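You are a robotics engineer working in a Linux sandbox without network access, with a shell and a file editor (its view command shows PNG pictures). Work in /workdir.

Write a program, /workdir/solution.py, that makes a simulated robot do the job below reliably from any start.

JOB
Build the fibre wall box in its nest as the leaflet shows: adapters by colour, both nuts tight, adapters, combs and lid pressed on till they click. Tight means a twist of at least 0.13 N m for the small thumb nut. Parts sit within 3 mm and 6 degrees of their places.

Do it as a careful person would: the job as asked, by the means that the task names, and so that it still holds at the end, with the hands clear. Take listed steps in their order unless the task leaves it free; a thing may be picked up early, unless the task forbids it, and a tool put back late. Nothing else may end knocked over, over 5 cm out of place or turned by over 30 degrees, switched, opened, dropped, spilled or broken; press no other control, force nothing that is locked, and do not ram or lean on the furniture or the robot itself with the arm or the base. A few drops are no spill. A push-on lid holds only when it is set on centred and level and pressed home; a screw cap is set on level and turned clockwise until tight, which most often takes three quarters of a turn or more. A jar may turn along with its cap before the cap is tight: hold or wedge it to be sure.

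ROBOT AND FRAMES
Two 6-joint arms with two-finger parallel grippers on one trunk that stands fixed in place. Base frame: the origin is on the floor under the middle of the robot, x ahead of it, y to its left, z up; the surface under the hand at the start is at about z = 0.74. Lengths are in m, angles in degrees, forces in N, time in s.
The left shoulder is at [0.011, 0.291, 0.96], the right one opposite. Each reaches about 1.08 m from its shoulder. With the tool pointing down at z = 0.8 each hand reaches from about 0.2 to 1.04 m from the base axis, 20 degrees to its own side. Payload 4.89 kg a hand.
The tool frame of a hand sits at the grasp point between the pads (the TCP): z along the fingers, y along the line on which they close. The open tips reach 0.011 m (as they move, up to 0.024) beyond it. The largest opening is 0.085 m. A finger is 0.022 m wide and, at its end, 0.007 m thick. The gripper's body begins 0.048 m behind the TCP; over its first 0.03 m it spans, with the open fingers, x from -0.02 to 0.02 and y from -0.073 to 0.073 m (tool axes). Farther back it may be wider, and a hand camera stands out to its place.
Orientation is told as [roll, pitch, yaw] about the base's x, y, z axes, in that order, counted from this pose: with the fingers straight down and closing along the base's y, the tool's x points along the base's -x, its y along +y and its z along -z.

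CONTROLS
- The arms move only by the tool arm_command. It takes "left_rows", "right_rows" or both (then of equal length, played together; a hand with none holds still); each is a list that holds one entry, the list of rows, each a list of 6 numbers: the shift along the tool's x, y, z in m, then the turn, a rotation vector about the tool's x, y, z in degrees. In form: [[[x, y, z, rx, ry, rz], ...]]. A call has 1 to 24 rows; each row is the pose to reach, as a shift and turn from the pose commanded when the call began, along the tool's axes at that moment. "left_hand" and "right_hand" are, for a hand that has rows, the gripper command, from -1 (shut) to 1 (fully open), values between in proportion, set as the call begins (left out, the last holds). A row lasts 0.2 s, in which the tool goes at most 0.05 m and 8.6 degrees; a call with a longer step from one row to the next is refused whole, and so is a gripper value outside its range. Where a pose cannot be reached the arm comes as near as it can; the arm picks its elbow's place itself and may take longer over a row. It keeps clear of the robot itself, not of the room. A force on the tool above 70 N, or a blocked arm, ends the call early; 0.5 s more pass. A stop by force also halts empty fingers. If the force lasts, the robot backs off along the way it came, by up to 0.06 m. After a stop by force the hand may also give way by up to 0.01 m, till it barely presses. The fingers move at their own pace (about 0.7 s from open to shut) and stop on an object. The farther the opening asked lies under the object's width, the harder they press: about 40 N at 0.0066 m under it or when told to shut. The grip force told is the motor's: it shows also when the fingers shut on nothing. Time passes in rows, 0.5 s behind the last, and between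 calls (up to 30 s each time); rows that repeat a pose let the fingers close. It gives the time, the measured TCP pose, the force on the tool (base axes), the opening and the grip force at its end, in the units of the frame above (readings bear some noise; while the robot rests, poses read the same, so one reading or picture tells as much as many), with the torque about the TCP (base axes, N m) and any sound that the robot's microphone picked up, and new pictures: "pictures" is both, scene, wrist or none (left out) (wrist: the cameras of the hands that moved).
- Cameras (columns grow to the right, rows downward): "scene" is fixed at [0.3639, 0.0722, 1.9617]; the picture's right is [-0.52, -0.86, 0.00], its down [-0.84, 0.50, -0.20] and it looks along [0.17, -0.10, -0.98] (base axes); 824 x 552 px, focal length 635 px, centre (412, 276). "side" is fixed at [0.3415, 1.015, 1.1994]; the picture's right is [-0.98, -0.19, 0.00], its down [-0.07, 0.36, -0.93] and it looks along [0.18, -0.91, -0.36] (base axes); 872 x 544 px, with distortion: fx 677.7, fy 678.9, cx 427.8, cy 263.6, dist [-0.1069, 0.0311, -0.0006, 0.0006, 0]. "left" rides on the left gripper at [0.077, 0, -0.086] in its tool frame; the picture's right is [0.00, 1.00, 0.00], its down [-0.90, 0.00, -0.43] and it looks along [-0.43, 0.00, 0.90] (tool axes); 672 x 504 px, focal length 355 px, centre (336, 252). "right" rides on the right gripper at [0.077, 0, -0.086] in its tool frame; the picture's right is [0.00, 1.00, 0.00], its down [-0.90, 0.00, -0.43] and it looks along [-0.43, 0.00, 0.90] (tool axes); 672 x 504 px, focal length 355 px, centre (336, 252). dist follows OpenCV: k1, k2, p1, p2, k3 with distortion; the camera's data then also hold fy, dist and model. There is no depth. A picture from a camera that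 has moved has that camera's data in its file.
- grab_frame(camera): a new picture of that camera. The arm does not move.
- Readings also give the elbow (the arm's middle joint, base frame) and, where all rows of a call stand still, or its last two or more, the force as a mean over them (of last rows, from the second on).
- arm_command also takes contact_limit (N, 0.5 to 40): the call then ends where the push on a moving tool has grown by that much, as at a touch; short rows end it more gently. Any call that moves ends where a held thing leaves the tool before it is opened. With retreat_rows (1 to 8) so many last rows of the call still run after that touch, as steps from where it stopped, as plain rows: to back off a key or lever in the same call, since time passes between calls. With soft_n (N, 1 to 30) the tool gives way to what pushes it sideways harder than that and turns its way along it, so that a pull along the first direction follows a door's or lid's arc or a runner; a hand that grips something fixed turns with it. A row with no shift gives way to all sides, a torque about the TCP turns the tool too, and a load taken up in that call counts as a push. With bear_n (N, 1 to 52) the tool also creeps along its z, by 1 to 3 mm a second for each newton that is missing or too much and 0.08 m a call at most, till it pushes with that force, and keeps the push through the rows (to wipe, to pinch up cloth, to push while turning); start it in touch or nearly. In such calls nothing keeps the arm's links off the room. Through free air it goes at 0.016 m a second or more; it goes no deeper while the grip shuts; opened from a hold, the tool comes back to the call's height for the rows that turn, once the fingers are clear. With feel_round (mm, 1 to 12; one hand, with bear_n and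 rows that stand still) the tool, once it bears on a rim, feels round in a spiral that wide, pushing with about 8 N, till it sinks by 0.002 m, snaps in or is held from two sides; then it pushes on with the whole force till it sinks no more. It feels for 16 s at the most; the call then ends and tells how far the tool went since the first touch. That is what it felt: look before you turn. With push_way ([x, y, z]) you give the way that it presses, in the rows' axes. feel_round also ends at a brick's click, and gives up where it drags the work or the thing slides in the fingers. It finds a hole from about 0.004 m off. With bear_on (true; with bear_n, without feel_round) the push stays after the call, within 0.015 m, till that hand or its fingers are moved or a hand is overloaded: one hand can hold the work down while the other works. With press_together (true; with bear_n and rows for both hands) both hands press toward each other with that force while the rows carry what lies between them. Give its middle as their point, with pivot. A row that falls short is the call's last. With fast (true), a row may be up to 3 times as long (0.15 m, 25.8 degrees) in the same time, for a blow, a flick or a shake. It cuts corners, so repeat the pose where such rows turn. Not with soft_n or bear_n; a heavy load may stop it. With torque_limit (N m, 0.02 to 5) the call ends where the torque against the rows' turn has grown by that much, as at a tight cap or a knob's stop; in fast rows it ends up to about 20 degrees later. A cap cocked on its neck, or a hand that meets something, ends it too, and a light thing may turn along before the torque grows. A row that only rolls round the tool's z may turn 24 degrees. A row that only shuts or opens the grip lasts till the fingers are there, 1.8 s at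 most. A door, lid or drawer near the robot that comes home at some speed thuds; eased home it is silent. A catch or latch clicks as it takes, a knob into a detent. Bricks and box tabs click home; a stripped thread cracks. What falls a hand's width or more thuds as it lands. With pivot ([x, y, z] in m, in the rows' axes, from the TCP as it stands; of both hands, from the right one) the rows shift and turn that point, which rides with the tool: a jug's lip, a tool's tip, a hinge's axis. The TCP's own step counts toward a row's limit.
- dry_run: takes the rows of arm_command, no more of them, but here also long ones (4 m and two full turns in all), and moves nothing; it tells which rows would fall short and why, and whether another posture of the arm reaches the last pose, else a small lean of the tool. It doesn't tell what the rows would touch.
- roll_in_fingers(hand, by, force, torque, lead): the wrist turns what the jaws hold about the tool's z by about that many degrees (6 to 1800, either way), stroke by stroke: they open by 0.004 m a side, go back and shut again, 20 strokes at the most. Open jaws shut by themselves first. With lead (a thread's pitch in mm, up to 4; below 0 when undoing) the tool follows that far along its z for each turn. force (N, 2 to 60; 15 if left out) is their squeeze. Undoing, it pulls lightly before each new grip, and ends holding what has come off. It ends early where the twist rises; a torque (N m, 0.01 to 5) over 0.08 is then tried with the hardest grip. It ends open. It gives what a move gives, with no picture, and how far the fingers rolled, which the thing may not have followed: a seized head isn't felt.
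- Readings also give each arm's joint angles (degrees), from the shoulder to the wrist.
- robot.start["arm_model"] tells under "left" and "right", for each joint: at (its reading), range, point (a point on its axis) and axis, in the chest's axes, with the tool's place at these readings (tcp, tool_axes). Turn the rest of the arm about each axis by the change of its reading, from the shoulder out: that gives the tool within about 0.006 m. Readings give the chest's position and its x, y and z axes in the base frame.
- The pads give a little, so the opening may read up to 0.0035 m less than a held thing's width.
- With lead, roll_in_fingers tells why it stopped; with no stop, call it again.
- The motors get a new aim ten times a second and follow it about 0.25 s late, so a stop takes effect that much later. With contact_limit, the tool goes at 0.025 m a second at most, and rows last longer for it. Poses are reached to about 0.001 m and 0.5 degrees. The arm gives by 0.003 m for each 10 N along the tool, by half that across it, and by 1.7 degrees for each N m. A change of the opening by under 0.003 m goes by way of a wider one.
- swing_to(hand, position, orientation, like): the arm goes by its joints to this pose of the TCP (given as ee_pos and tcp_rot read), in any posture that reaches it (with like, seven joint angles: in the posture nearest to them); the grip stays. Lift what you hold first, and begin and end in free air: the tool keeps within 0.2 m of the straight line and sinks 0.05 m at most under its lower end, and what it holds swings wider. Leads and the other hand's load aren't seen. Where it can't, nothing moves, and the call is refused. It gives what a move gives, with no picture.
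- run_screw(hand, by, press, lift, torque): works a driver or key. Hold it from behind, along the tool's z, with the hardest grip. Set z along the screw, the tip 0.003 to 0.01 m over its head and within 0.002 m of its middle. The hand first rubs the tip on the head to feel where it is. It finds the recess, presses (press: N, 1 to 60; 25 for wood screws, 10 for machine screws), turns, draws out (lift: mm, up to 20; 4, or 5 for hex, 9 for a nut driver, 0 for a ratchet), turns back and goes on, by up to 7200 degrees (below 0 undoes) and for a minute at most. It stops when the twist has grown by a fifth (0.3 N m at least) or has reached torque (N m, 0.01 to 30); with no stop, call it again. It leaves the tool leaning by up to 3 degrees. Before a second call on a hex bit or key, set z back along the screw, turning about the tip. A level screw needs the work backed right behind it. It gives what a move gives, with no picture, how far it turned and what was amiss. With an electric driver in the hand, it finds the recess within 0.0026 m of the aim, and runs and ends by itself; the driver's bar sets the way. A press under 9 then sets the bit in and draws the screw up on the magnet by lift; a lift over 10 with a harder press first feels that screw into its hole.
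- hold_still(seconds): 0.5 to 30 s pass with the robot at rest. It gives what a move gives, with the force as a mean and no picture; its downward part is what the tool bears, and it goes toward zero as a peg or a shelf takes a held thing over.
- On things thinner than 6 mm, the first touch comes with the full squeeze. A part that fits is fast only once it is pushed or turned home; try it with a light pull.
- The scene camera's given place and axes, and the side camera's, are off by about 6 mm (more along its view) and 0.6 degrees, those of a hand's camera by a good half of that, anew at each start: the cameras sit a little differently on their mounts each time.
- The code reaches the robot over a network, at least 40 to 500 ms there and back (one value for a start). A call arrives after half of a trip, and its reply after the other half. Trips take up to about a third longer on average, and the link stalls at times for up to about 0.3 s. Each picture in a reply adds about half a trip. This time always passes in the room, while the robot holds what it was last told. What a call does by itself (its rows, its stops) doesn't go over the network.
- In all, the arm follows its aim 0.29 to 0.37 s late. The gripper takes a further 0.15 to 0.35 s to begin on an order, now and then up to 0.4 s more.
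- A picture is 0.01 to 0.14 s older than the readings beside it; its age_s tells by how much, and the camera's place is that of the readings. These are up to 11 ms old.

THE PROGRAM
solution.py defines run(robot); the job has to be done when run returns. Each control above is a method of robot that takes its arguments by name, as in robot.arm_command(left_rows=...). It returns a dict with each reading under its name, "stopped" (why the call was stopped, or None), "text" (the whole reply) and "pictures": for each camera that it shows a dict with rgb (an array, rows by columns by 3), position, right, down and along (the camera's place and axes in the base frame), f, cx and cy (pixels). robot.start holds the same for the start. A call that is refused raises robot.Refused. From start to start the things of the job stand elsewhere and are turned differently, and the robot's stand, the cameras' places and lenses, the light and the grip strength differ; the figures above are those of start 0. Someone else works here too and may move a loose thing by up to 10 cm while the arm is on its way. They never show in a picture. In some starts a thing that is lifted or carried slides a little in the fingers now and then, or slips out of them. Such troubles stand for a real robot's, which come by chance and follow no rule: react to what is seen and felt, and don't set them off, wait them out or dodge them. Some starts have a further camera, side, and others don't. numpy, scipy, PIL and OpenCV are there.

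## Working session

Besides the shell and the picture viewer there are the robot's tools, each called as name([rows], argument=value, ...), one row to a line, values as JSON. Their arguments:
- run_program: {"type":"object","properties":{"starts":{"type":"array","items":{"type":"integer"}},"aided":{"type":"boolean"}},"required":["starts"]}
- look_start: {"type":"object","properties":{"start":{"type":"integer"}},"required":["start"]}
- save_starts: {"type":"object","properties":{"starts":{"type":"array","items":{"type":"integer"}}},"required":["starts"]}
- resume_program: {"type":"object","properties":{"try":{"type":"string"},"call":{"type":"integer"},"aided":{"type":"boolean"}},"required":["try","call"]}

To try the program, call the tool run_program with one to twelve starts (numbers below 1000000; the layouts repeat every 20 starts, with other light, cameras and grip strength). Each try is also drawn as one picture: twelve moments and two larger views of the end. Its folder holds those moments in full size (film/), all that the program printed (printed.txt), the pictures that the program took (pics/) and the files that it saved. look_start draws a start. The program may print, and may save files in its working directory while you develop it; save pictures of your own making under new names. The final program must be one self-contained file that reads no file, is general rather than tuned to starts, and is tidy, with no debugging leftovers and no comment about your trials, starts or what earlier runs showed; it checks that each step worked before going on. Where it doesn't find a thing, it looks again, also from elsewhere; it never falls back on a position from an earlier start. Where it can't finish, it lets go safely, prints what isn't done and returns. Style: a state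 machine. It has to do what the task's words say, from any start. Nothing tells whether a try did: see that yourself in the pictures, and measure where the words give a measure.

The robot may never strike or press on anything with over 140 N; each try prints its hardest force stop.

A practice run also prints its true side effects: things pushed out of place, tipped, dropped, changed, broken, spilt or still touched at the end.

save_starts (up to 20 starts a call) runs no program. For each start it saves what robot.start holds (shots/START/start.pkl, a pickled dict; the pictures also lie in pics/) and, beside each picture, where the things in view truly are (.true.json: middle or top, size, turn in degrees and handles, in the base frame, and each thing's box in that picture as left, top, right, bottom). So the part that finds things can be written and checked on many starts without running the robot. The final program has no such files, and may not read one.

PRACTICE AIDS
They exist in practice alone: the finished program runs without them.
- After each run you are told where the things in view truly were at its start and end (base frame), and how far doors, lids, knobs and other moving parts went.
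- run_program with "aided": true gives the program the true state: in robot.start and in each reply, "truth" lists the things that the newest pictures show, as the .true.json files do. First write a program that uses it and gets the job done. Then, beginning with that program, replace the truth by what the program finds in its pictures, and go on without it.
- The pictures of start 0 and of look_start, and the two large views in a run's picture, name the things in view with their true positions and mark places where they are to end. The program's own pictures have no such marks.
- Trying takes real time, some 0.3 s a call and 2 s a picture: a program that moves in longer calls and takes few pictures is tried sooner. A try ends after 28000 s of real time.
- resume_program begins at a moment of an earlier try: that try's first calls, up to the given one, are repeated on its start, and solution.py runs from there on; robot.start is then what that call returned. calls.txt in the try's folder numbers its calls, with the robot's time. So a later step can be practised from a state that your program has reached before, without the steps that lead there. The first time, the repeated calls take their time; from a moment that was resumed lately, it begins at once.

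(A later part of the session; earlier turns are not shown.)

```bash
cd /workdir && cat src/a_geom.py src/b_model.py
```

```text
from dataclasses import dataclass
from enum import Enum, auto
from functools import cache
from itertools import product
from operator import itemgetter

import cv2
import numpy as np
from scipy import ndimage
from scipy.spatial.transform import Rotation


# ---------------------------------------------------------------- geometry

def turn(degrees):
    """Rotation matrix of a rotation vector given in degrees."""
    return Rotation.from_rotvec(np.asarray(degrees, float), degrees=True).as_matrix()


def wrap(angle, period=360.0):
    return (angle + period / 2) % period - period / 2


def grown(mask, radius):
    disc = cv2.getStructuringElement(cv2.MORPH_ELLIPSE, (2 * radius + 1,) * 2)
    return cv2.dilate(mask.astype(np.uint8), disc) > 0


class Pose:
    """A rigid placement: position in mm and a rotation matrix."""

    def __init__(self, p=(0, 0, 0), r=None):
        self.p = np.array(p, float)
        self.r = np.eye(3) if r is None else np.array(r, float)

    @staticmethod
    def flat(x, y, z, yaw=0.0):
        return Pose((x, y, z), turn((0, 0, yaw)))

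    def __matmul__(self, other):
        return Pose(self.p + self.r @ other.p, self.r @ other.r)

    def __call__(self, points):
        return np.asarray(points, float) @ self.r.T + self.p

    def inv(self):
        return Pose(-self.r.T @ self.p, self.r.T)

    def shifted(self, dx=0.0, dy=0.0, dz=0.0):
        return Pose(self.p + (dx, dy, dz), self.r)

    def nudged(self, step):
        """Shifted by step[:3] and turned about its own origin by step[3:], in parent axes."""
        return Pose(self.p + step[:3], turn(step[3:]) @ self.r)

    def angle_to(self, other):
        return float(np.degrees(Rotation.from_matrix(self.r.T @ other.r).magnitude()))

    @property
    def yaw(self):
        """Heading of the y axis, counted from the parent's y axis."""
        return float(np.degrees(np.arctan2(-self.r[0, 1], self.r[1, 1])))

    @property
    def tilt(self):
        return float(np.degrees(np.arccos(min(1.0, abs(self.r[2, 2])))))


def block(x, y, size_x, size_y, z0, z1):
    return (x - size_x / 2, y - size_y / 2, z0, x + size_x / 2, y + size_y / 2, z1)


def frame(x, y, size_x, size_y, wall, z0, z1):
    """Four walls with the given outer size."""
    return ([block(x + s * (size_x - wall) / 2, y, wall, size_y, z0, z1) for s in (-1, 1)]
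            + [block(x, y + s * (size_y - wall) / 2, size_x, wall, z0, z1) for s in (-1, 1)])


class Shape:
    """A solid of axis-parallel blocks and upright cylinders (x, y, radius, z0, z1).

    Rings (x, y, radius, z) and lines (start, end) are further edges on its surface.
    """

    def __init__(self, blocks=(), cylinders=(), rings=(), lines=(), spacing=1.5):
        self.blocks = np.array(blocks, float).reshape(-1, 6)
        self.cylinders = np.array(cylinders, float).reshape(-1, 5)
        self.spacing = spacing
        points, tangents = [np.zeros((0, 3))], [np.zeros((0, 3))]

        def add_line(start, end):
            length = np.linalg.norm(end - start)
            count = int(length / max(spacing, np.sqrt(length * spacing / 25)))
            if count:
                share = (np.arange(count) + 0.75) / (count + 0.5)
                points.append(start + share[:, None] * (end - start))
                tangents.append(np.tile((end - start) / length, (count, 1)))

        def add_ring(x, y, radius, z):
            a = np.linspace(0, 2 * np.pi, max(16, int(2 * np.pi * radius / spacing)), endpoint=False)
            points.append(np.stack([x + radius * np.cos(a), y + radius * np.sin(a), 0 * a + z], 1))
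            tangents.append(np.stack([-np.sin(a), np.cos(a), 0 * a], 1))

        for b in self.blocks:
            for axis in range(3):
                for pick in ((0, 0), (0, 3), (3, 0), (3, 3)):
                    start = b[:3].copy()
                    for other, side in zip(((axis + 1) % 3, (axis + 2) % 3), pick):
                        start[other] = b[other + side]
                    end = start.copy()
                    end[axis] = b[axis + 3]
                    add_line(start, end)
        for x, y, radius, z0, z1 in self.cylinders:
            add_ring(x, y, radius, z0)
            add_ring(x, y, radius, z1)
        p, t = np.vstack(points), np.vstack(tangents)
        u = np.cross(t, np.where(abs(t[:, 2:]) > 0.5, [1.0, 0, 0], [0, 0, 1.0]))
        v = np.cross(t, u)
        filled = sum(self.contains(p + 0.1 * (a * u + b * v)).astype(int)
                     for a in (-1, 1) for b in (-1, 1))
        points, tangents = [p[filled == 1]], [t[filled == 1]]
        for ring in rings:
            add_ring(*ring)
        for start, end in lines:
            add_line(np.array(start, float), np.array(end, float))
        self.points, self.tangents = np.vstack(points), np.vstack(tangents)
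        self.hulls = self.convex_pieces()
        corners = np.vstack(self.hulls)
        self.low, self.high = corners.min(0), corners.max(0)

    def convex_pieces(self):
        """Corner points of each convex piece."""
        pieces = [np.array([[b[i], b[j], b[k]] for i in (0, 3) for j in (1, 4) for k in (2, 5)])
                  for b in self.blocks]
        a = np.linspace(0, 2 * np.pi, 24, endpoint=False)
        for x, y, radius, z0, z1 in self.cylinders:
            pieces.append(np.vstack([np.stack([x + radius * np.cos(a), y + radius * np.sin(a),
                                               0 * a + z], 1) for z in (z0, z1)]))
        return pieces

    def contains(self, p):
        q, c = p[:, None], self.cylinders
        in_block = ((q > self.blocks[:, :3]) & (q < self.blocks[:, 3:])).all(2).any(1)
        in_cylinder = ((np.hypot(q[..., 0] - c[:, 0], q[..., 1] - c[:, 1]) < c[:, 2])
                       & (q[..., 2] > c[:, 3]) & (q[..., 2] < c[:, 4])).any(1)
        return in_block | in_cylinder

    def hides(self, p, eye, grow=-0.05):
        """Which of the points p lie behind this solid, seen from eye."""
        d = p - eye
        d[abs(d) < 1e-9] = 1e-9
        hidden = np.zeros(len(p), bool)
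        for b in self.blocks:
            t0, t1 = (b[:3] - grow - eye) / d, (b[3:] + grow - eye) / d
            enter, leave = np.minimum(t0, t1).max(1), np.maximum(t0, t1).min(1)
            hidden |= (enter < leave) & (enter < 1) & (leave > 0)
        for x, y, radius, z0, z1 in self.cylinders:
            e = eye[:2] - (x, y)
            a, b = (d[:, :2] ** 2).sum(1), d[:, :2] @ e
            root = np.sqrt(np.maximum(b * b - a * (e @ e - (radius + grow) ** 2), 0))
            t0, t1 = (z0 - grow - eye[2]) / d[:, 2], (z1 + grow - eye[2]) / d[:, 2]
            enter = np.maximum((-b - root) / a, np.minimum(t0, t1))
            leave = np.minimum((-b + root) / a, np.maximum(t0, t1))
            hidden |= (enter < leave) & (enter < 1) & (leave > 0)
        return hidden

    def edges(self, eye):
        """Points and directions of the edges that can be seen from eye."""
        points, tangents = [self.points], [self.tangents]
        for x, y, radius, z0, z1 in self.cylinders:
            z = np.arange(z0 + 1, z1 - 0.9, self.spacing)
            away = eye[:2] - (x, y)
            spread = np.arccos(min(1.0, radius / max(np.hypot(*away), 1e-6)))
            for a in np.arctan2(away[1], away[0]) + np.array([-spread, spread]):
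                points.append(np.stack([0 * z + x + radius * np.cos(a),
                                        0 * z + y + radius * np.sin(a), z], 1))
                tangents.append(np.tile([0.0, 0, 1], (len(z), 1)))
        p, t = np.vstack(points), np.vstack(tangents)
        seen = ~self.hides(p, eye)
        return p[seen], t[seen]


# ---------------------------------------------------------------- the hand and its pictures

DOWN = np.diag([-1.0, 1.0, -1.0])
OPENINGS = (0.0, 9.0, 17.0, 29.4, 42.3, 55.2, 68.6, 85.2)
GRIP_COMMANDS = (-1.0, -0.8, -0.6, -0.3, 0.0, 0.3, 0.6, 1.0)
TIP_REACH = (24.0, 24.2, 24.2, 23.6, 22.0, 19.9, 16.7, 10.8)
WIDE_OPEN = OPENINGS[-1]


def tip_reach(opening):
    """How far the finger tips stand beyond the TCP at this opening."""
    return float(np.interp(opening, OPENINGS, TIP_REACH))


def hand_shape(opening):
    """What of the gripper stands in its own camera's view, in the tool frame."""
    tip, half = tip_reach(opening), opening / 2
    blocks = [block(0, 0, 36, 76, -80, -49)]
    for s in (-1, 1):
        blocks += [block(0, s * (half + 3.75), 22, 7.5, tip - 38, tip),
                   block(0, s * (half + 7), 15, 12, tip - 42, tip - 12),
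                   block(0, s * (half + 6), 22, 17, tip - 55, tip - 38)]
        for share in np.linspace(0, 1, 5):
            blocks += [block(0, s * np.interp(share, (0, 1), (half + 17, 44 + 0.4 * half)), 25, 14,
                             -70, np.interp(share, (0, 1), (tip - 39, -38))),
                       block(0, s * np.interp(share, (0, 1), (half + 6, 13)), 36, 13,
                             -70, np.interp(share, (0, 1), (tip - 48, -55)))]
    return Shape(blocks, spacing=1000)


class View:
    """A picture with its camera. A hand's picture also knows the tool and its mount error."""

    def __init__(self, picture, mount_error=None, opening=0.0, tool=None):
        self.rgb = np.ascontiguousarray(picture["rgb"])
        self.image = cv2.GaussianBlur(self.rgb.astype(np.float32), (0, 0), 0.6)
        axes = np.stack([picture["right"], picture["down"], picture["along"]], 1)
        self.told = Pose(np.asarray(picture["position"]) * 1000, Rotation.from_matrix(axes).as_matrix())
        self.focal = np.array([picture["f"], picture.get("fy", picture["f"])], float)
        self.centre = np.array([picture["cx"], picture["cy"]], float) - 0.5
        self.dist = np.array(picture["dist"], float) if "dist" in picture else None
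        self.mount_error = mount_error
        self.opening = opening
        self.hand = None if mount_error is None else hand_shape(opening)
        self.tool = tool

    @property
    def camera(self):
        return self.told if self.mount_error is None else self.told @ Pose().nudged(self.mount_error)

    def project(self, points):
        c = self.camera.inv()(points)
        xy = c[..., :2] / np.maximum(c[..., 2:], 1.0)
        if self.dist is not None:
            r2 = np.minimum((xy ** 2).sum(-1, keepdims=True), 1.5)
            xy = xy * (1 + self.dist[0] * r2 + self.dist[1] * r2 ** 2)
        return xy * self.focal + self.centre

    def on_plane(self, pixels, z):
        """The points at height z that these pixels show."""
        xy = seen = (np.asarray(pixels, float) - self.centre) / self.focal
        if self.dist is not None:
            for _ in range(5):
                r2 = (xy ** 2).sum(-1, keepdims=True)
                xy = seen / (1 + self.dist[0] * r2 + self.dist[1] * r2 ** 2)
        camera = self.camera
        ray = np.concatenate([xy, np.ones_like(xy[..., :1])], -1) @ camera.r.T
        return camera.p + ray * ((z - camera.p[2]) / np.minimum(ray[..., 2:], -1e-3))

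    def shows(self, points, margin=4):
        """Which points are inside the picture and not behind the hand."""
        uv = self.project(points)
        size = np.array(self.rgb.shape[1::-1])
        inside = ((uv > margin) & (uv < size - 1 - margin)).all(1)
        if self.hand is not None:
            to_tool = self.tool.inv()
            inside &= ~self.hand.hides(to_tool(points), to_tool(self.camera.p), grow=0.9)
        return inside

    def cover(self, shape, pose):
        """Mask of the pixels that the shape covers."""
        mask = np.zeros(self.rgb.shape[:2], np.uint8)
        for hull in shape.hulls:
            corners = np.clip(self.project(pose(hull)), -20000, 20000)
            cv2.fillConvexPoly(mask, cv2.convexHull(np.int32(np.round(corners * 8))), 1, shift=3)
        return mask > 0

    def clear(self):
        """Mask of the pixels that the hand leaves free."""
        return ~grown(self.cover(self.hand, self.tool), 4)

    def colours(self, pixels):
        uv = np.asarray(pixels, np.float32)
        flat = uv.reshape(len(uv), -1, 2)
        found = cv2.remap(self.image, flat[..., 0], flat[..., 1], cv2.INTER_LINEAR,
                          borderMode=cv2.BORDER_REPLICATE)
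        return found.reshape(uv.shape[:-1] + (3,))

    def outline(self, shape, pose, others=()):
        """The shape's edges in sight: points in its own frame, pixels and pixel normals."""
        eye = self.camera.p
        p, t = shape.edges(pose.inv()(eye))
        world = pose(p)
        keep = self.shows(world)
        for other, place in others:
            back = place.inv()
            keep &= ~other.hides(back(world), back(eye), grow=0.3)
        uv = self.project(world)
        along = self.project(pose(p + t)) - uv
        length = np.linalg.norm(along, axis=1)
        keep &= length > 0.35 * self.focal[0] / np.linalg.norm(world - eye, axis=1)
        along = along[keep] / length[keep, None]
        return p[keep], uv[keep], along[:, ::-1] * (1, -1)

    def find_edges(self, uv, normals, reach):
        """Offset to the nearest strong edge along each normal, and that edge's contrast."""
        steps = np.arange(-reach - 1, reach + 1.01, 0.5)
        across = normals[:, ::-1] * (1, -1)
        pixels = uv[:, None] + steps[:, None] * normals[:, None]
        profile = sum(self.colours(pixels + s * across[:, None]) for s in (-1, 0, 1)) / 3
        slope = np.linalg.norm(profile[:, 2:] - profile[:, :-2], axis=2)
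        before, here, after = slope[:, :-2], slope[:, 1:-1], slope[:, 2:]
        at = steps[2:-2]
        merit = np.where((here >= before) & (here > after), np.sqrt(here), 0)
        merit = merit * np.exp(-0.8 * (at / reach) ** 2)
        rows, best = np.arange(len(uv)), merit.argmax(1)
        a, b, c = before[rows, best], here[rows, best], after[rows, best]
        offset = at[best] + 0.25 * np.clip((a - c) / np.minimum(a - 2 * b + c, -1e-6), -1, 1)
        level = profile[rows, best + 2].mean(1)
        return offset, np.where(merit[rows, best] > 0, b / (level + 40), 0)


# ---------------------------------------------------------------- the box and its parts

NOMINAL_BENCH_Z = 740.0
THREAD_PITCH = 0.8
CORNERS = [(sx, sy) for sx in (-1, 1) for sy in (-1, 1)]
NEST_MARKS = np.array([(85.9 * sx, 110.9 * sy, 14.0) for sx, sy in CORNERS])


def box_shape():
    """The nest with the empty box: origin on the bench, slots towards -x, studs towards +y."""
    blocks = [block(0, 0, 205.7, 255.7, 0, 5.6), block(0, 0, 169.9, 219.8, 5.6, 10),
              block(83.45, 0, 3, 210, 10, 23.3), block(-50, -48, 15.8, 96, 10, 15.8)]
    blocks += [block(0, s * 108.4, 160, 3, 10, 23.3) for s in (-1, 1)]
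    blocks += [block(-83.45, (a + b) / 2, 3, b - a, 10, 23.3)
               for a, b in ((-105, 34), (50, 68), (84, 105))]
    for sx, sy in CORNERS:
        blocks += [block(sx * 91.1, sy * 108.05, 11.5, 27.5, 5.6, 15.6),
                   block(sx * 83.1, sy * 116.05, 27.5, 11.5, 5.6, 15.6)]
    cylinders = []
    for y in (-72, 72):
        cylinders += [(36, y, 5, 10, 24.7), (36, y, 3, 10, 45)]
    for y in (30, 88):
        cylinders += [(-50, y, 5.9, 10, 16), (-50, y, 2.5, 10, 33.6)]
    return Shape(blocks, cylinders)


BOX = box_shape()
NEST_CORNERS = Shape(BOX.blocks[-8:])
BOX_FITTINGS = Shape([block(sx * 77, sy * 101.5, 10, 10, 10, 33) for sx, sy in CORNERS]
                     + [block(-50, -24 * i, 11, 10, 16, 25) for i in range(5)]
                     + frame(36, 0, 24.6, 84.6, 1.5, 10, 13.3),
                     [(36, y, 3, 45, 50) for y in (-72, 72)])


@dataclass(frozen=True, eq=False)
class Kind:
    """A sort of part. Its origin is under its middle, and it is gripped along its own y axis.

    A sided part has a top that differs from its bottom.
    """
    name: str
    shape: Shape
    paint: str
    tip_height: float
    round: bool = False
    knob: float = 0.0
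    flange: float = 0.0
    sided: bool = False

    @property
    def size(self):
        return self.shape.high - self.shape.low

    @property
    def middle(self):
        return (self.shape.high + self.shape.low) / 2

    @property
    def viewing_height(self):
        """From how far above its grip the hand's camera has it well in view."""
        return max(50.0, 0.5 * self.size.max())

    @property
    def free_axes(self):
        """The shifts and turns in which it can be seen to move on a level surface."""
        return np.eye(6)[[0, 1] if self.round else [0, 1, 5]]

    @property
    def tipping_angles(self):
        """By how much it may have tipped over after a fall, the likelier angles more than once."""
        return [0] if self.size[0] > 100 else [0, 0, 0, 90, -90] + [180] * self.sided

    def simplest(self, pose):
        """Of the poses that look the same, the one with its top up and, if round, its y axis level."""
        r = pose.r if self.sided or pose.r[2, 2] > 0 else pose.r @ turn((180, 0, 0))
        if self.round:
            r = r @ turn((0, 0, np.degrees(np.arctan2(r[2, 1], r[2, 0]))))
        return Pose(pose(self.middle) - r @ self.middle, r)

    def may_cover(self, area, cut_off):
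        """Whether a patch of this area can hold such a part. Small parts must be in full view."""
        own = self.size[0] * self.size[1]
        return (0.35 * own < area < 6 * own and not cut_off) if own < 1000 else 0.55 * own < area < 4 * own


ADAPTER_SHAPE = Shape([block(0, 0, 12.4, 27.4, 0, 9.3), block(0, 0, 21.9, 2.9, 0, 9.3)], spacing=0.8)
GROMMET = Kind("grommet", Shape([block(0, s * 4.4, 22, 4.15, 0, 14) for s in (-1, 1)]
                                + [block(0, 0, 15, 10, 0, 14)], spacing=0.8), "grey", 3.0)
BLUE_ADAPTER = Kind("blue adapter", ADAPTER_SHAPE, "blue", 1.5, flange=3.0)
GREEN_ADAPTER = Kind("green adapter", ADAPTER_SHAPE, "green", 1.5, flange=3.0)
BAR = Kind("clamp bar", Shape([block(0, 0, 73.8, 15.6, 0, 7.9)],
                              rings=[(s * 29, 0, 3.3, 7.9) for s in (-1, 1)]), "grey", 1.5)
NUT = Kind("thumb nut", Shape(cylinders=[(0, 0, 8.75, 1.8, 10.8), (0, 0, 7, 0, 12)],
                              rings=[(0, 0, 3.2, 12)], spacing=0.8), "yellow", 3.5, True)
LABEL = [(25.2 * sx, 6.65 * sy, 13) for sx, sy in ((1, 1), (1, -1), (-1, -1), (-1, 1))]
SPLITTER = Kind("splitter", Shape([block(0, 0, 79.6, 19.7, 0, 13)], lines=zip(LABEL, np.roll(LABEL, 1, 0))),
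                "grey", 5.0, sided=True)
SPOOL = Kind("spool", Shape(cylinders=[(0, 0, 21.95, 0, 1.8), (0, 0, 21.95, 12, 13.7),
                                       (0, 0, 18, 0, 13.7)], rings=[(0, 0, 5.4, 13.7)]),
             "yellow", 1.2, True)
CASSETTE = Kind("cassette", Shape([block(0, 0, 170.2, 56, 0, 2.6)] + frame(0, 0, 170.2, 56, 1.9, 0, 8.7),
                                  rings=[(s * 72, 0, 3.5, 2.6) for s in (-1, 1)]), "grey", 1.5)
COMB = Kind("comb", Shape([block(0, 0, 29.8, 23.7, 0, 6.8)]
                          + [block(4.66 * i, 0, 1.85, 23.7, 0, 10.8) for i in range(-3, 4)],
                          spacing=1.2), "orange", 3.5, sided=True)
COVER = Kind("cassette cover", Shape([block(0, 0, 170.2, 55.8, 0, 8.6)],
                                     rings=[(s * 72, 0, 3.5, 8.6) for s in (-1, 1)]), "grey", 1.5)
LID = Kind("lid", Shape([block(0, 0, 169.7, 220, 0, 30.1)], [(0, 0, 13.9, 30, 47)]), "grey", 32.0,
           knob=27.8)
KINDS = (GROMMET, BLUE_ADAPTER, GREEN_ADAPTER, BAR, NUT, SPLITTER, SPOOL, CASSETTE, COMB, COVER, LID)


@dataclass(eq=False)
class Part:
    """A loose part. One that is astray does not lie level on the bench."""
    kind: Kind
    pose: Pose
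    seen_from: float = 0.0
    astray: bool = False

    def covers(self, other):
        """Whether the other part's middle lies on this one's ground."""
        return bool((abs(self.pose.inv()(other.pose.p)[:2]) < self.kind.size[:2] / 2 + 2).all())


@dataclass(frozen=True)
class Step:
    """One part of the leaflet and its seat in the box.

    Its guides begin at entry above the seat, and from standoff on it must be pressed or screwed.
    """
    name: str
    kind: Kind
    seat: Pose
    entry: float
    standoff: float = 0.0
    click_force: float = 0.0


STEPS = (
    [Step(f"grommet {i + 1}", GROMMET, Pose.flat(-83.5, y, 10, 90), 14) for i, y in enumerate((42, 76))]
    + [Step(f"{kind.name} {i % 2 + 1}", kind, Pose.flat(-50, -12 - 24 * i, 16, 90), 10, 1.5, 24)
       for i, kind in enumerate((BLUE_ADAPTER, BLUE_ADAPTER, GREEN_ADAPTER, GREEN_ADAPTER))]
    + [Step("clamp bar", BAR, Pose.flat(-50, 59, 16, 90), 19)]
    + [Step(f"thumb nut {i + 1}", NUT, Pose.flat(-50, y, 24, 0), 11, 5) for i, y in enumerate((30, 88))]
    + [Step("splitter", SPLITTER, Pose.flat(36, 0, 10.2, 90), 7)]
    + [Step(f"spool {i + 1}", SPOOL, Pose.flat(36, y, 10, 90), 40) for i, y in enumerate((72, -72))]
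    + [Step("cassette", CASSETTE, Pose.flat(36, 0, 25.2, 90), 25)]
    + [Step(f"comb {i + 1}", COMB, Pose.flat(36, y, 28.2, 0), 6, 1.0, 24) for i, y in enumerate((28, -28))]
    + [Step("cassette cover", COVER, Pose.flat(36, 0, 34.1, 90), 16),
       Step("lid", LID, Pose.flat(0, 0, 23.8, 0), 28, 2.0, 50)])
```

```bash
cd /workdir && cat src/c_vision.py src/c2_find.py src/d_arm.py
```

```text
# ---------------------------------------------------------------- seeing

FLAT_AXES = np.eye(6)[[0, 1, 5]]
MOUNT_SPREAD = np.array([4, 4, 6, 0.5, 0.5, 0.5])


def pixel_jacobian(view, pose, points, axes, with_mount):
    """Pixel motion of the points for each free axis of the pose and of the camera's mount."""
    h = 0.02
    world = pose(points)
    base = view.project(world)
    columns = [view.project(pose.nudged(h * axis)(points)) - base for axis in axes]
    for i in range(6 if with_mount else 0):
        view.mount_error[i] += h
        columns.append(view.project(world) - base)
        view.mount_error[i] -= h
    return np.stack(columns, -1) / h


def robust_step(jacobian, misses, weights, scale, stiffness, pull):
    """Least squares that gives little weight to misses much larger than scale."""
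    step = np.zeros(jacobian.shape[1])
    for _ in range(5):
        w = weights / (1 + ((misses - jacobian @ step) / scale) ** 2)
        step = np.linalg.solve(jacobian.T @ (jacobian * w[:, None]) + np.diag(stiffness),
                               jacobian.T @ (w * misses) + stiffness * pull)
    return step


def fit_edges(views, shape, pose, axes, reaches, others=(), with_mount=False):
    """Moves the pose along the axes until the shape's edges lie on the pictures' edges.

    Returns the pose and the share of the edge points that have a picture's edge under them.
    """
    support = 0.0
    for reach in reaches:
        jacobian, misses, contrast = [], [], []
        for view in views:
            points, uv, normals = view.outline(shape, pose, others)
            if len(points) >= 8:
                found = view.find_edges(uv, normals, reach)
                motion = pixel_jacobian(view, pose, points, axes, with_mount)
                jacobian.append(np.einsum("nck,nc->nk", motion, normals))
                misses.append(found[0])
                contrast.append(found[1])
        if not jacobian:
            return pose, 0.0
        jacobian, misses, contrast = map(np.concatenate, (jacobian, misses, contrast))
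        count = jacobian.shape[1]
        step = robust_step(jacobian, misses, np.clip((contrast - 0.025) / 0.1, 0, 1),
                           max(reach / 3, 0.6), np.full(count, 0.2), np.zeros(count))
        pose = pose.nudged(step[:len(axes)] @ axes)
        if with_mount:
            views[0].mount_error += step[len(axes):]
        support = float(np.mean((contrast > 0.05) & (abs(misses - jacobian @ step) < 1.0)))
    return pose, support


def grain(view):
    """Strength and direction of the edge at each pixel, whichever of its sides is the brighter."""
    log = np.log(view.image + 20)
    gx, gy = [cv2.Sobel(log, cv2.CV_32F, dx, 1 - dx) / 8 for dx in (1, 0)]
    field = np.stack([(gx * gx - gy * gy).sum(2), 2 * (gx * gy).sum(2)], -1)
    return field / (np.linalg.norm(field, axis=2, keepdims=True) + 0.004)


def has_slid(before, after, shape, held):
    """Whether a part in the fingers shows elsewhere in the second picture than in the first."""
    mask = grown(before.cover(shape, before.tool @ held), 2) & before.clear()
    pattern, later = grain(before)[mask], grain(after)
    likeness, shift = max((np.sum(pattern * np.roll(later, rows, 0)[mask]), rows) for rows in range(-24, 25))
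    return abs(shift) > 1 or likeness < 0.25 * np.sum(pattern ** 2)


def orange_spots(view, z):
    """Middle pixel and bench position of each orange patch of a nest corner's size."""
    red, green, blue = np.moveaxis(view.image + 4, 2, 0)
    mask = ((red > 1.3 * green) & (red > 1.7 * blue) & (red > 40)).astype(np.uint8)
    mask = cv2.morphologyEx(mask, cv2.MORPH_CLOSE, np.ones((3, 3)))
    _, _, stats, middles = cv2.connectedComponentsWithStats(mask)
    spots = []
    for area, middle in zip(stats[1:, 4], middles[1:]):
        here, right, below = view.on_plane(middle + np.array([(0, 0), (1, 0), (0, 1)]), z)
        if 150 < area * np.linalg.norm(np.cross(right - here, below - here)) < 1400:
            spots.append((middle, here))
    return spots


def find_nest(views):
    """Rough pose of the nest from its orange corners, or None. Its slots may be on either side."""
    z = NOMINAL_BENCH_Z
    spots = np.array([at for view in views for _, at in orange_spots(view, z + 14)]).reshape(-1, 3)
    best, best_cost = None, 42.0
    for a in spots:
        for b in spots:
            d = b - a
            if abs(np.hypot(d[0], d[1]) - 2 * np.hypot(*NEST_MARKS[0, :2])) > 20:
                continue
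            for mark in NEST_MARKS[2:]:
                yaw = np.degrees(np.arctan2(d[1], d[0]) - np.arctan2(mark[1], mark[0]))
                pose = Pose.flat(*(a + b)[:2] / 2, z, wrap(yaw, 180))
                gaps = np.linalg.norm(pose(NEST_MARKS)[:, None] - spots, axis=2).min(1)
                cost = np.minimum(gaps, 25).sum()
                if cost < best_cost:
                    best, best_cost = pose, cost
    return best


def calibrate(views, box):
    """Fits one hand camera's mount error together with the box's pose. Returns pose, support."""
    mount_error = views[0].mount_error
    spots = [orange_spots(view, box.p[2] + 14) for view in views]
    margin = np.array([(dx, dy, 0) for dx in (-15, 15) for dy in (-15, 15)])
    for _ in range(4):
        jacobian, misses = [np.zeros((0, 9))], [np.zeros(0)]
        for view, seen in zip(views, spots):
            for mark in NEST_MARKS:
                near = [uv for uv, at in seen if np.linalg.norm(at - box(mark)) < 25]
                if len(near) == 1 and view.shows(box(mark + margin)).all():
                    jacobian.append(pixel_jacobian(view, box, mark[None], FLAT_AXES, True)[0])
                    misses.append(near[0] - view.project(box(mark)))
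        misses = np.concatenate(misses)
        step = robust_step(np.vstack(jacobian), misses, np.ones(len(misses)), 8.0,
                           np.r_[[0.01] * 3, 6 / MOUNT_SPREAD ** 2], np.r_[[0] * 3, -mount_error])
        box = box.nudged(step[:3] @ FLAT_AXES)
        mount_error += step[3:]
    ways = [fit_edges(views, BOX, way, FLAT_AXES, (3,), [(BOX_FITTINGS, way)])[1]
            for way in (box, box @ Pose.flat(0, 0, 0, 180))]
    box = box @ Pose.flat(0, 0, 0, 180 * int(np.argmax(ways)))
    box, _ = fit_edges(views, BOX, box, FLAT_AXES, (7, 5, 4, 3), [(BOX_FITTINGS, box)], True)
    return fit_edges(views, BOX, box, np.eye(6)[[0, 1, 2, 5]], (3, 2, 2, 1.5, 1.5, 1.5),
                     [(BOX_FITTINGS, box)], True)


# ---------------------------------------------------------------- finding the parts

def tones(view):
    """Log brightness, log blue over red and log blue over green of every pixel."""
    log = np.log(view.image + 6)
    return np.stack([log.mean(2), log[..., 2] - log[..., 0], log[..., 2] - log[..., 1]], -1)


def bench_tone(views):
    """The bench's blue as this camera renders it."""
    pixels = np.vstack([tones(view)[view.clear()][::7] for view in views])
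    tone = np.median(pixels[(pixels[:, 1] > 0.38) & (pixels[:, 2] > 0.12)], 0)
    return np.median(pixels[(abs(pixels[:, 1:] - tone[1:]) < (0.15, 0.08)).all(1)], 0)


def paints(relative):
    """Masks of the colours that occur, from tones relative to the bench's."""
    light, over_red, over_green = np.moveaxis(relative, -1, 0)
    redness = over_green - over_red
    warm = (over_red < -0.8) | ((over_green < -0.45) & (redness > 0.2))
    green = (over_green < -0.3) & (redness < -0.1)
    blue = (over_green > 0.13) & (over_red > 0.05)
    grey = ~warm & ~green & ((over_red + 1.5 * over_green < -0.4) | (light < -0.9))
    return {"bench": ~(warm | green | blue | grey), "blue": blue, "green": green, "grey": grey,
            "yellow": warm & (redness < 0.66), "orange": warm & (redness > 0.6)}


class Chart:
    """A picture laid out on a level plane, one cell to the mm, rows along x."""

    def __init__(self, view, tone, z):
        self.view, self.z, self.eye = view, z, view.camera.p
        radius = 1.6 * (self.eye[2] - z)
        ground = view.on_plane(np.argwhere(view.clear()[::8, ::8])[:, ::-1] * 8, z)[:, :2]
        ground = ground[np.linalg.norm(ground - self.eye[:2], axis=1) < radius]
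        self.corner = np.floor(ground.min(0)) - 10
        x, y = np.indices(np.int32(np.ptp(ground, axis=0) + 20)) + self.corner[:, None, None]
        uv = view.project(np.stack([x, y, 0 * x + z], -1)).astype(np.float32)
        relative = cv2.remap(tones(view) - np.float32(tone), uv, None, cv2.INTER_LINEAR)
        self.seen = cv2.remap(np.uint8(view.clear()), uv, None, cv2.INTER_NEAREST) > 0
        self.seen &= np.hypot(x - self.eye[0], y - self.eye[1]) < radius
        self.light = relative[..., 0]
        self.paints = paints(relative)
        self.taken = np.zeros_like(self.seen)

    def shadow(self, shape, pose, corner=None, size=None, cell=1):
        """The cells that the shape covers, on the whole chart or on a patch of it."""
        corner = self.corner if corner is None else corner
        mask = np.zeros(size or self.seen.shape, np.uint8)
        for hull in shape.hulls:
            ray = pose(hull) - self.eye
            flat = self.eye + ray * (self.z - self.eye[2]) / np.minimum(ray[:, 2:], -10)
            cells = (flat[:, 1::-1] - corner[::-1]) / cell
            cv2.fillConvexPoly(mask, cv2.convexHull(np.int32(np.round(cells * 8))), 1, shift=3)
        return mask > 0

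    def take(self, shape, pose):
        self.taken |= grown(self.shadow(shape, pose), 2)

    def lacks(self, part):
        """Whether bare bench shows where this part's top should be."""
        shape, raised = part.kind.shape, part.pose.shifted(dz=0.6 * part.kind.size[2])
        place = ~grown(~(self.shadow(shape, part.pose) & self.shadow(shape, raised)), 3)
        bare = np.sum(place & self.seen & self.paints["bench"])
        return bare > min(max(0.3 * place.sum(), 10), 900)

    def match(self, kind, cells):
        """The best place for this kind around some cells of its paint: score and pose."""
        cell = int(np.clip(kind.size[1] / 25, 1, 4))
        half = int((0.6 * np.hypot(*kind.size[:2]) + 1.3 * kind.size[2] + 8) / cell)
        margin = half * cell
        low, high = cells.min(0) - margin, cells.max(0) + margin + 1
        middle = self.corner + np.round(cells.mean(0))
        rows, columns = np.ix_(*[np.arange(a, b, cell) for a, b in zip(low, high)])
        inside_chart = (rows >= 0) & (rows < len(self.seen)) & (columns >= 0) & (columns < len(self.seen.T))
        window = (rows % len(self.seen), columns % len(self.seen.T))
        known = np.float32(inside_chart & self.seen[window] & ~self.taken[window])
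        painted, bare = [known * (2 * np.float32(self.paints[paint][window]) - 1)
                         for paint in (kind.paint, "bench")]
        bare += 0.7 * (inside_chart & self.taken[window])

        def best_at(yaw):
            body = self.shadow(kind.shape, Pose.flat(*middle, self.z, yaw), middle - margin,
                               (2 * half + 1,) * 2, cell)
            core, ring = ~grown(~body, 1), grown(body, 4) & ~grown(body, 2 if cell == 1 else 1)
            score = sum(cv2.matchTemplate(signed, np.float32(weights), cv2.TM_CCORR) for signed, weights in
                        ((painted, 0.35 * core / core.sum() + 0.15 * body / body.sum()),
                         (bare, 0.5 * ring / ring.sum())))
            at = np.array(np.unravel_index(score.argmax(), score.shape))
            return float(score.max()), Pose.flat(*(self.corner + low + margin + at * cell), self.z, yaw)

        if kind.round:
            return best_at(0)
        best = max(map(best_at, range(0, 180, 15)), key=itemgetter(0))
        for step in (7, 3.5, 1.5) if best[0] > 0.35 else ():
            best = max(best, best_at(best[1].yaw - step), best_at(best[1].yaw + step), key=itemgetter(0))
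        return best

    def shade_fits(self, kind, pose):
        """Tells the grey parts of like size apart by their brightness."""
        light = self.light[self.shadow(kind.shape, pose) & self.seen]
        if kind in (CASSETTE, COVER):
            return (np.percentile(light, 40) > 0.2) == (kind is CASSETTE)
        if kind in (SPLITTER, BAR):
            label, ends = [np.median(self.view.colours(self.view.project(pose(
                [(s * x, y, kind.size[2]) for s in (-1, 1) for x in places for y in (-4, 0, 4)]))))
                for places in ((4, 10, 16, 21), (33, 35))]
            return (label > 1.5 * ends and np.percentile(light, 25) < 0) == (kind is SPLITTER)
        return kind is not GROMMET or np.median(light) < -0.1

    def find_parts(self):
        """The parts that lie on the chart's plane outside the taken cells."""
        parts = []
        by_the_edge = grown(~self.seen, 4)
        for paint in ("grey", "yellow", "orange", "blue", "green"):
            mask = self.paints[paint] & self.seen & ~self.taken
            _, labels, stats, _ = cv2.connectedComponentsWithStats(np.uint8(~grown(~grown(mask, 1), 2)))
            for label in 1 + np.argsort(-stats[1:, 4]):
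                left, top, width, height, _ = stats[label]
                cells = np.argwhere(labels[top:top + height, left:left + width] == label) + (top, left)
                cut_off = by_the_edge[tuple(cells.T)].any()
                while True:
                    cells = cells[~self.taken[tuple(cells.T)]]
                    found = [(*self.match(kind, cells), kind) for kind in KINDS
                             if kind.paint == paint and kind.may_cover(len(cells), cut_off)]
                    found = [f for f in found if f[0] > 0.68 and self.shade_fits(f[2], f[1])]
                    if not found:
                        break
                    _, pose, kind = max(found, key=itemgetter(0))
                    parts.append(Part(kind, pose, np.linalg.norm(pose.p - self.eye)))
                    self.take(kind.shape, pose)
        return parts


class Leaflet:
    """The leaflet's tent: origin in the middle of its front foot, leaning back along x."""

    def __init__(self, pose, width):
        self.pose, self.half_width = pose, width / 2 + 6
        self.hulls = [np.array([(x, s * self.half_width, z) for s in (-1, 1)
                                for x, z in ((-2, 0), (148, 262), (300, 0))])]

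    def heights(self, x, y):
        local = self.pose.inv()(np.stack([x, y, 0 * x], -1))
        return np.where(abs(local[..., 1]) < self.half_width, np.clip(1.8 * (local[..., 0] + 3), 0, 270), 0)


class Bench:
    """The bench top as the survey shows it, with the wall on its right and the leaflet on it."""

    CORNER, CELL, CELLS = np.array([150.0, -800.0]), 4, (300, 400)

    def __init__(self, charts, nest):
        x, y = np.indices(self.CELLS) * self.CELL + self.CORNER[:, None, None]
        blue = np.zeros(self.CELLS, bool)
        for chart in charts:
            blue |= ndimage.map_coordinates(chart.paints["bench"] & chart.seen,
                                            [x - chart.corner[0], y - chart.corner[1]], order=0)
        labels, _ = ndimage.label(ndimage.binary_opening(blue))
        top = labels == 1 + np.bincount(labels.ravel())[1:].argmax()
        self.top = ndimage.binary_fill_holes(top)
        beside = top.any(1) & (abs(x[:, 0] - nest.p[0]) < 200)
        self.wall_y = float(np.median(np.where(top, y, np.inf).min(1)[beside]))
        self.leaflet = self.find_leaflet(y[0], np.where(top, x, 0).max(0), nest)

    def find_leaflet(self, y, end_x, nest):
        """Its foot is the straight line on which the blue ends behind the nest."""
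        behind = (end_x > nest.p[0] + 100) & (end_x < nest.p[0] + 330) & (abs(y - nest.p[1]) < 400)
        lines = [(np.sum(behind & (abs(end_x + y * slope - level) < 3)), slope, level)
                 for slope in np.arange(-0.25, 0.25, 0.01) for level in nest.p[0] + np.arange(100, 330, 2)]
        count, slope, level = max(lines)
        if count < 30:
            return None
        foot = level - y * slope
        runs, _ = ndimage.label(~self.holds(np.stack([foot + 12, y], 1)))
        span = y[runs == np.bincount(runs[behind & (abs(end_x - foot) < 3)]).argmax()]
        return Leaflet(Pose.flat(level - span.mean() * slope, span.mean(), nest.p[2],
                                 np.degrees(np.arctan(slope))), np.ptp(span) + self.CELL)

    def holds(self, points):
        """Which of these points are over the bench top."""
        return ndimage.map_coordinates(self.top, ((points[:, :2] - self.CORNER) / self.CELL).T, order=0)


# ---------------------------------------------------------------- the arms

ARM_REACH = 806.0
ROLL_LIMIT = 165.0
WALL_GAP = 75.0
BENCH_GAP = 120.0


class Setback(Exception):
    """Something went wrong that a new look and a new attempt may put right."""


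class Impasse(Exception):
    """The job can't go on."""


def tool_pose(position, yaw, lean=(0.0, 0.0)):
    """The tool pointing down at this yaw, then leant by a rotation vector about base x and y."""
    return Pose(position, turn((lean[0], lean[1], 0)) @ turn((0, 0, yaw)) @ DOWN)


def lean_of(tool):
    axis = np.cross((0, 0, -1), tool.r[:, 2])[:2]
    size = np.linalg.norm(axis)
    return axis * np.degrees(np.arcsin(min(size, 1.0))) / max(size, 1e-9)


def poses_of(course):
    """Tool poses of a course: rows of position, yaw and lean."""
    return [tool_pose(c[:3], c[3], c[4:]) for c in course]


def eased(course, stride):
    """The poses of the rows that run along a course, starting and ending gently."""
    steps = np.diff(course, axis=0)
    run = np.r_[0, np.cumsum(np.maximum(np.linalg.norm(steps[:, :3], axis=1) / stride,
                                        np.linalg.norm(steps[:, 3:], axis=1) / 7.0))]
    count = 1
    while True:
        paces = np.minimum(np.minimum(1 + np.arange(count), count - np.arange(count)) / 3, 1)
        if paces.sum() >= run[-1]:
            break
        count += 1
    marks = np.cumsum(paces) / paces.sum() * run[-1]
    return poses_of(np.stack([np.interp(marks, run, column) for column in np.transpose(course)], 1))


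class Arm:
    """One arm with its gripper and camera. Poses are in mm, in the base frame.

    tool is the measured pose. aim is where the tool would be if nothing were in its way.
    box is the box as this arm's camera saw it. clicked follows the sounds of snap fits.
    """

    def __init__(self, robot, name):
        self.robot, self.name = robot, name
        self.side = 1 if name == "left" else -1
        self.foot = (np.array(robot.start["arm_model"][name]["point"][0])
                     + robot.start["chest position"]) * 1000
        self.rest = tool_pose((440, 430 if self.side > 0 else -330, 1020), 0)
        self.mount_error = np.zeros(6)
        self.box = self.bench_tone = None
        self.clicked = False
        self.read(robot.start)
        self.aim = self.tool

    def read(self, reply):
        self.reply = reply
        angles = reply[self.name + "_tcp_rot"]
        self.tool = Pose(np.array(reply[self.name + "_ee_pos"]) * 1000,
                         Rotation.from_euler("xyz", angles, degrees=True).as_matrix() @ DOWN)
        self.opening = reply[self.name + "_grip_width"] * 1000
        self.force = np.array(reply.get(self.name + "_mean force", reply[self.name + "_wrist_force"]))
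        self.twist = reply[self.name + "_torque"][2]
        heard = str(reply.get("heard"))
        if "snap" in heard or "pop" in heard:
            self.clicked = heard.rfind("snap") > heard.rfind("pop")

    def posture(self, tool):
        """Heading of the arm's plane, the forearm's end and the wrist's roll for a tool pose."""
        wrist = tool.p - 242 * tool.r[:, 2] - self.foot
        offset = -134.0 * self.side
        heading = np.arctan2(wrist[1], wrist[0]) - np.arcsin(offset / max(np.hypot(*wrist[:2]), 135))
        across = np.array([-np.sin(heading), np.cos(heading), 0])
        outward = np.cross(tool.r[:, 2], across)
        outward /= np.linalg.norm(outward)
        forearm_end = self.foot + wrist - 100 * outward - offset * across
        back = -tool.r[:, 0]
        roll = np.arctan2(-np.cross(outward, back) @ tool.r[:, 2], outward @ back)
        return np.degrees(heading), forearm_end, np.degrees(roll)

    def leeway(self, tool, wall_y):
        """By how many mm the pose is within reach and keeps the forearm off the wall."""
        _, forearm_end, roll = self.posture(tool)
        stretch = np.linalg.norm(forearm_end - self.foot)
        return min(stretch - 250, ARM_REACH - stretch, 5 * (ROLL_LIMIT - abs(roll)),
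                   forearm_end[1] - wall_y - WALL_GAP, forearm_end[2] - NOMINAL_BENCH_Z - BENCH_GAP,
                   self.side * tool.p[1] + 220)

    def coordinates(self, tool):
        """Position, unwrapped yaw and lean: the coordinates in which the tool moves straight."""
        lean = lean_of(tool)
        yaw = Pose(r=turn((-lean[0], -lean[1], 0)) @ tool.r).yaw
        heading = self.posture(tool)[0]
        return np.r_[tool.p, heading + wrap(yaw - heading), lean]

    @property
    def roll_angle(self):
        """The upright tool's yaw, counted from the arm's plane."""
        return self.coordinates(self.tool)[3] - self.posture(self.tool)[0]

    def send(self, poses, opening=None, **options):
        """One arm_command through these poses. Returns why it stopped, or None."""
        back = self.aim.inv()
        rows = []
        for pose in poses:
            step = back @ pose
            rows.append([float(v) for v in
                         np.r_[step.p / 1000, Rotation.from_matrix(step.r).as_rotvec(degrees=True)]])
        options[self.name + "_rows"] = [rows]
        if opening is not None:
            options[self.name + "_hand"] = float(np.interp(opening, OPENINGS, GRIP_COMMANDS))
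        self.read(self.robot.arm_command(**options))
        stopped = self.reply["stopped"]
        if not stopped:
            self.aim = poses[-1]
        elif "on the row's line" in stopped:
            self.aim = poses[-1].shifted(dz=self.tool.p[2] - poses[-1].p[2])
        else:
            self.aim = self.tool
        return stopped

    def follow(self, poses, opening=None, **options):
        """Goes through free air along these poses."""
        for i in range(0, len(poses), 24):
            stopped = self.send(poses[i:i + 24], opening, **options)
            if stopped:
                raise Setback(stopped)
        self.aim = self.tool

    def move(self, target, opening=None, stride=45.0):
        self.follow(eased([self.coordinates(self.aim), self.coordinates(target)], stride), opening)

    def rise(self, height):
        self.move(self.aim.shifted(dz=height))

    def lower(self, target, limit, pace=2.5):
        """Goes straight down to the target, or until it meets something. Returns why it stopped."""
        height = self.aim.p[2] - target.p[2]
        poses = [target.shifted(dz=dz) for dz in np.linspace(height, 0, int(abs(height) / pace) + 2)[1:]]
        for i in range(0, len(poses), 21):
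            part = poses[i:i + 21]
            stopped = self.send(part + part[-1:] * 2, contact_limit=limit)
            if stopped:
                return stopped
        return None

    def descend(self, target):
        """Feels its way down to a target in free air, and corrects its aim just before it."""
        for height in (7, 0):
            if self.lower(target.shifted(dz=height), 7, pace=4):
                raise Setback("the hand met something on its way down")
            self.aim = self.tool

    def grip(self, opening):
        self.send([self.aim], opening)

    def roll(self, axis, height, angle, **options):
        """Turns the upright tool about an axis to this angle from the arm's plane."""
        start = self.coordinates(self.aim)
        yaw = self.posture(self.aim)[0] + angle
        course = np.linspace(start, (*axis, height, yaw, 0, 0), 2 + int(abs(yaw - start[3]) / 23))
        return self.send(poses_of(course[1:]), **options)

    def tighten(self, twist):
        """Turns the nut between the fingers clockwise. Returns whether this twist was reached."""
        self.read(self.robot.roll_in_fingers(hand=self.name, by=360, force=30, torque=twist,
                                             lead=THREAD_PITCH))
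        self.aim = self.tool
        return "torque asked for" in str(self.reply["stopped"])

    def look(self, opening=None):
        """A picture from rest."""
        self.follow([self.aim], opening, pictures="wrist")
        return View(self.reply["pictures"][self.name], self.mount_error, self.opening, self.tool)
```

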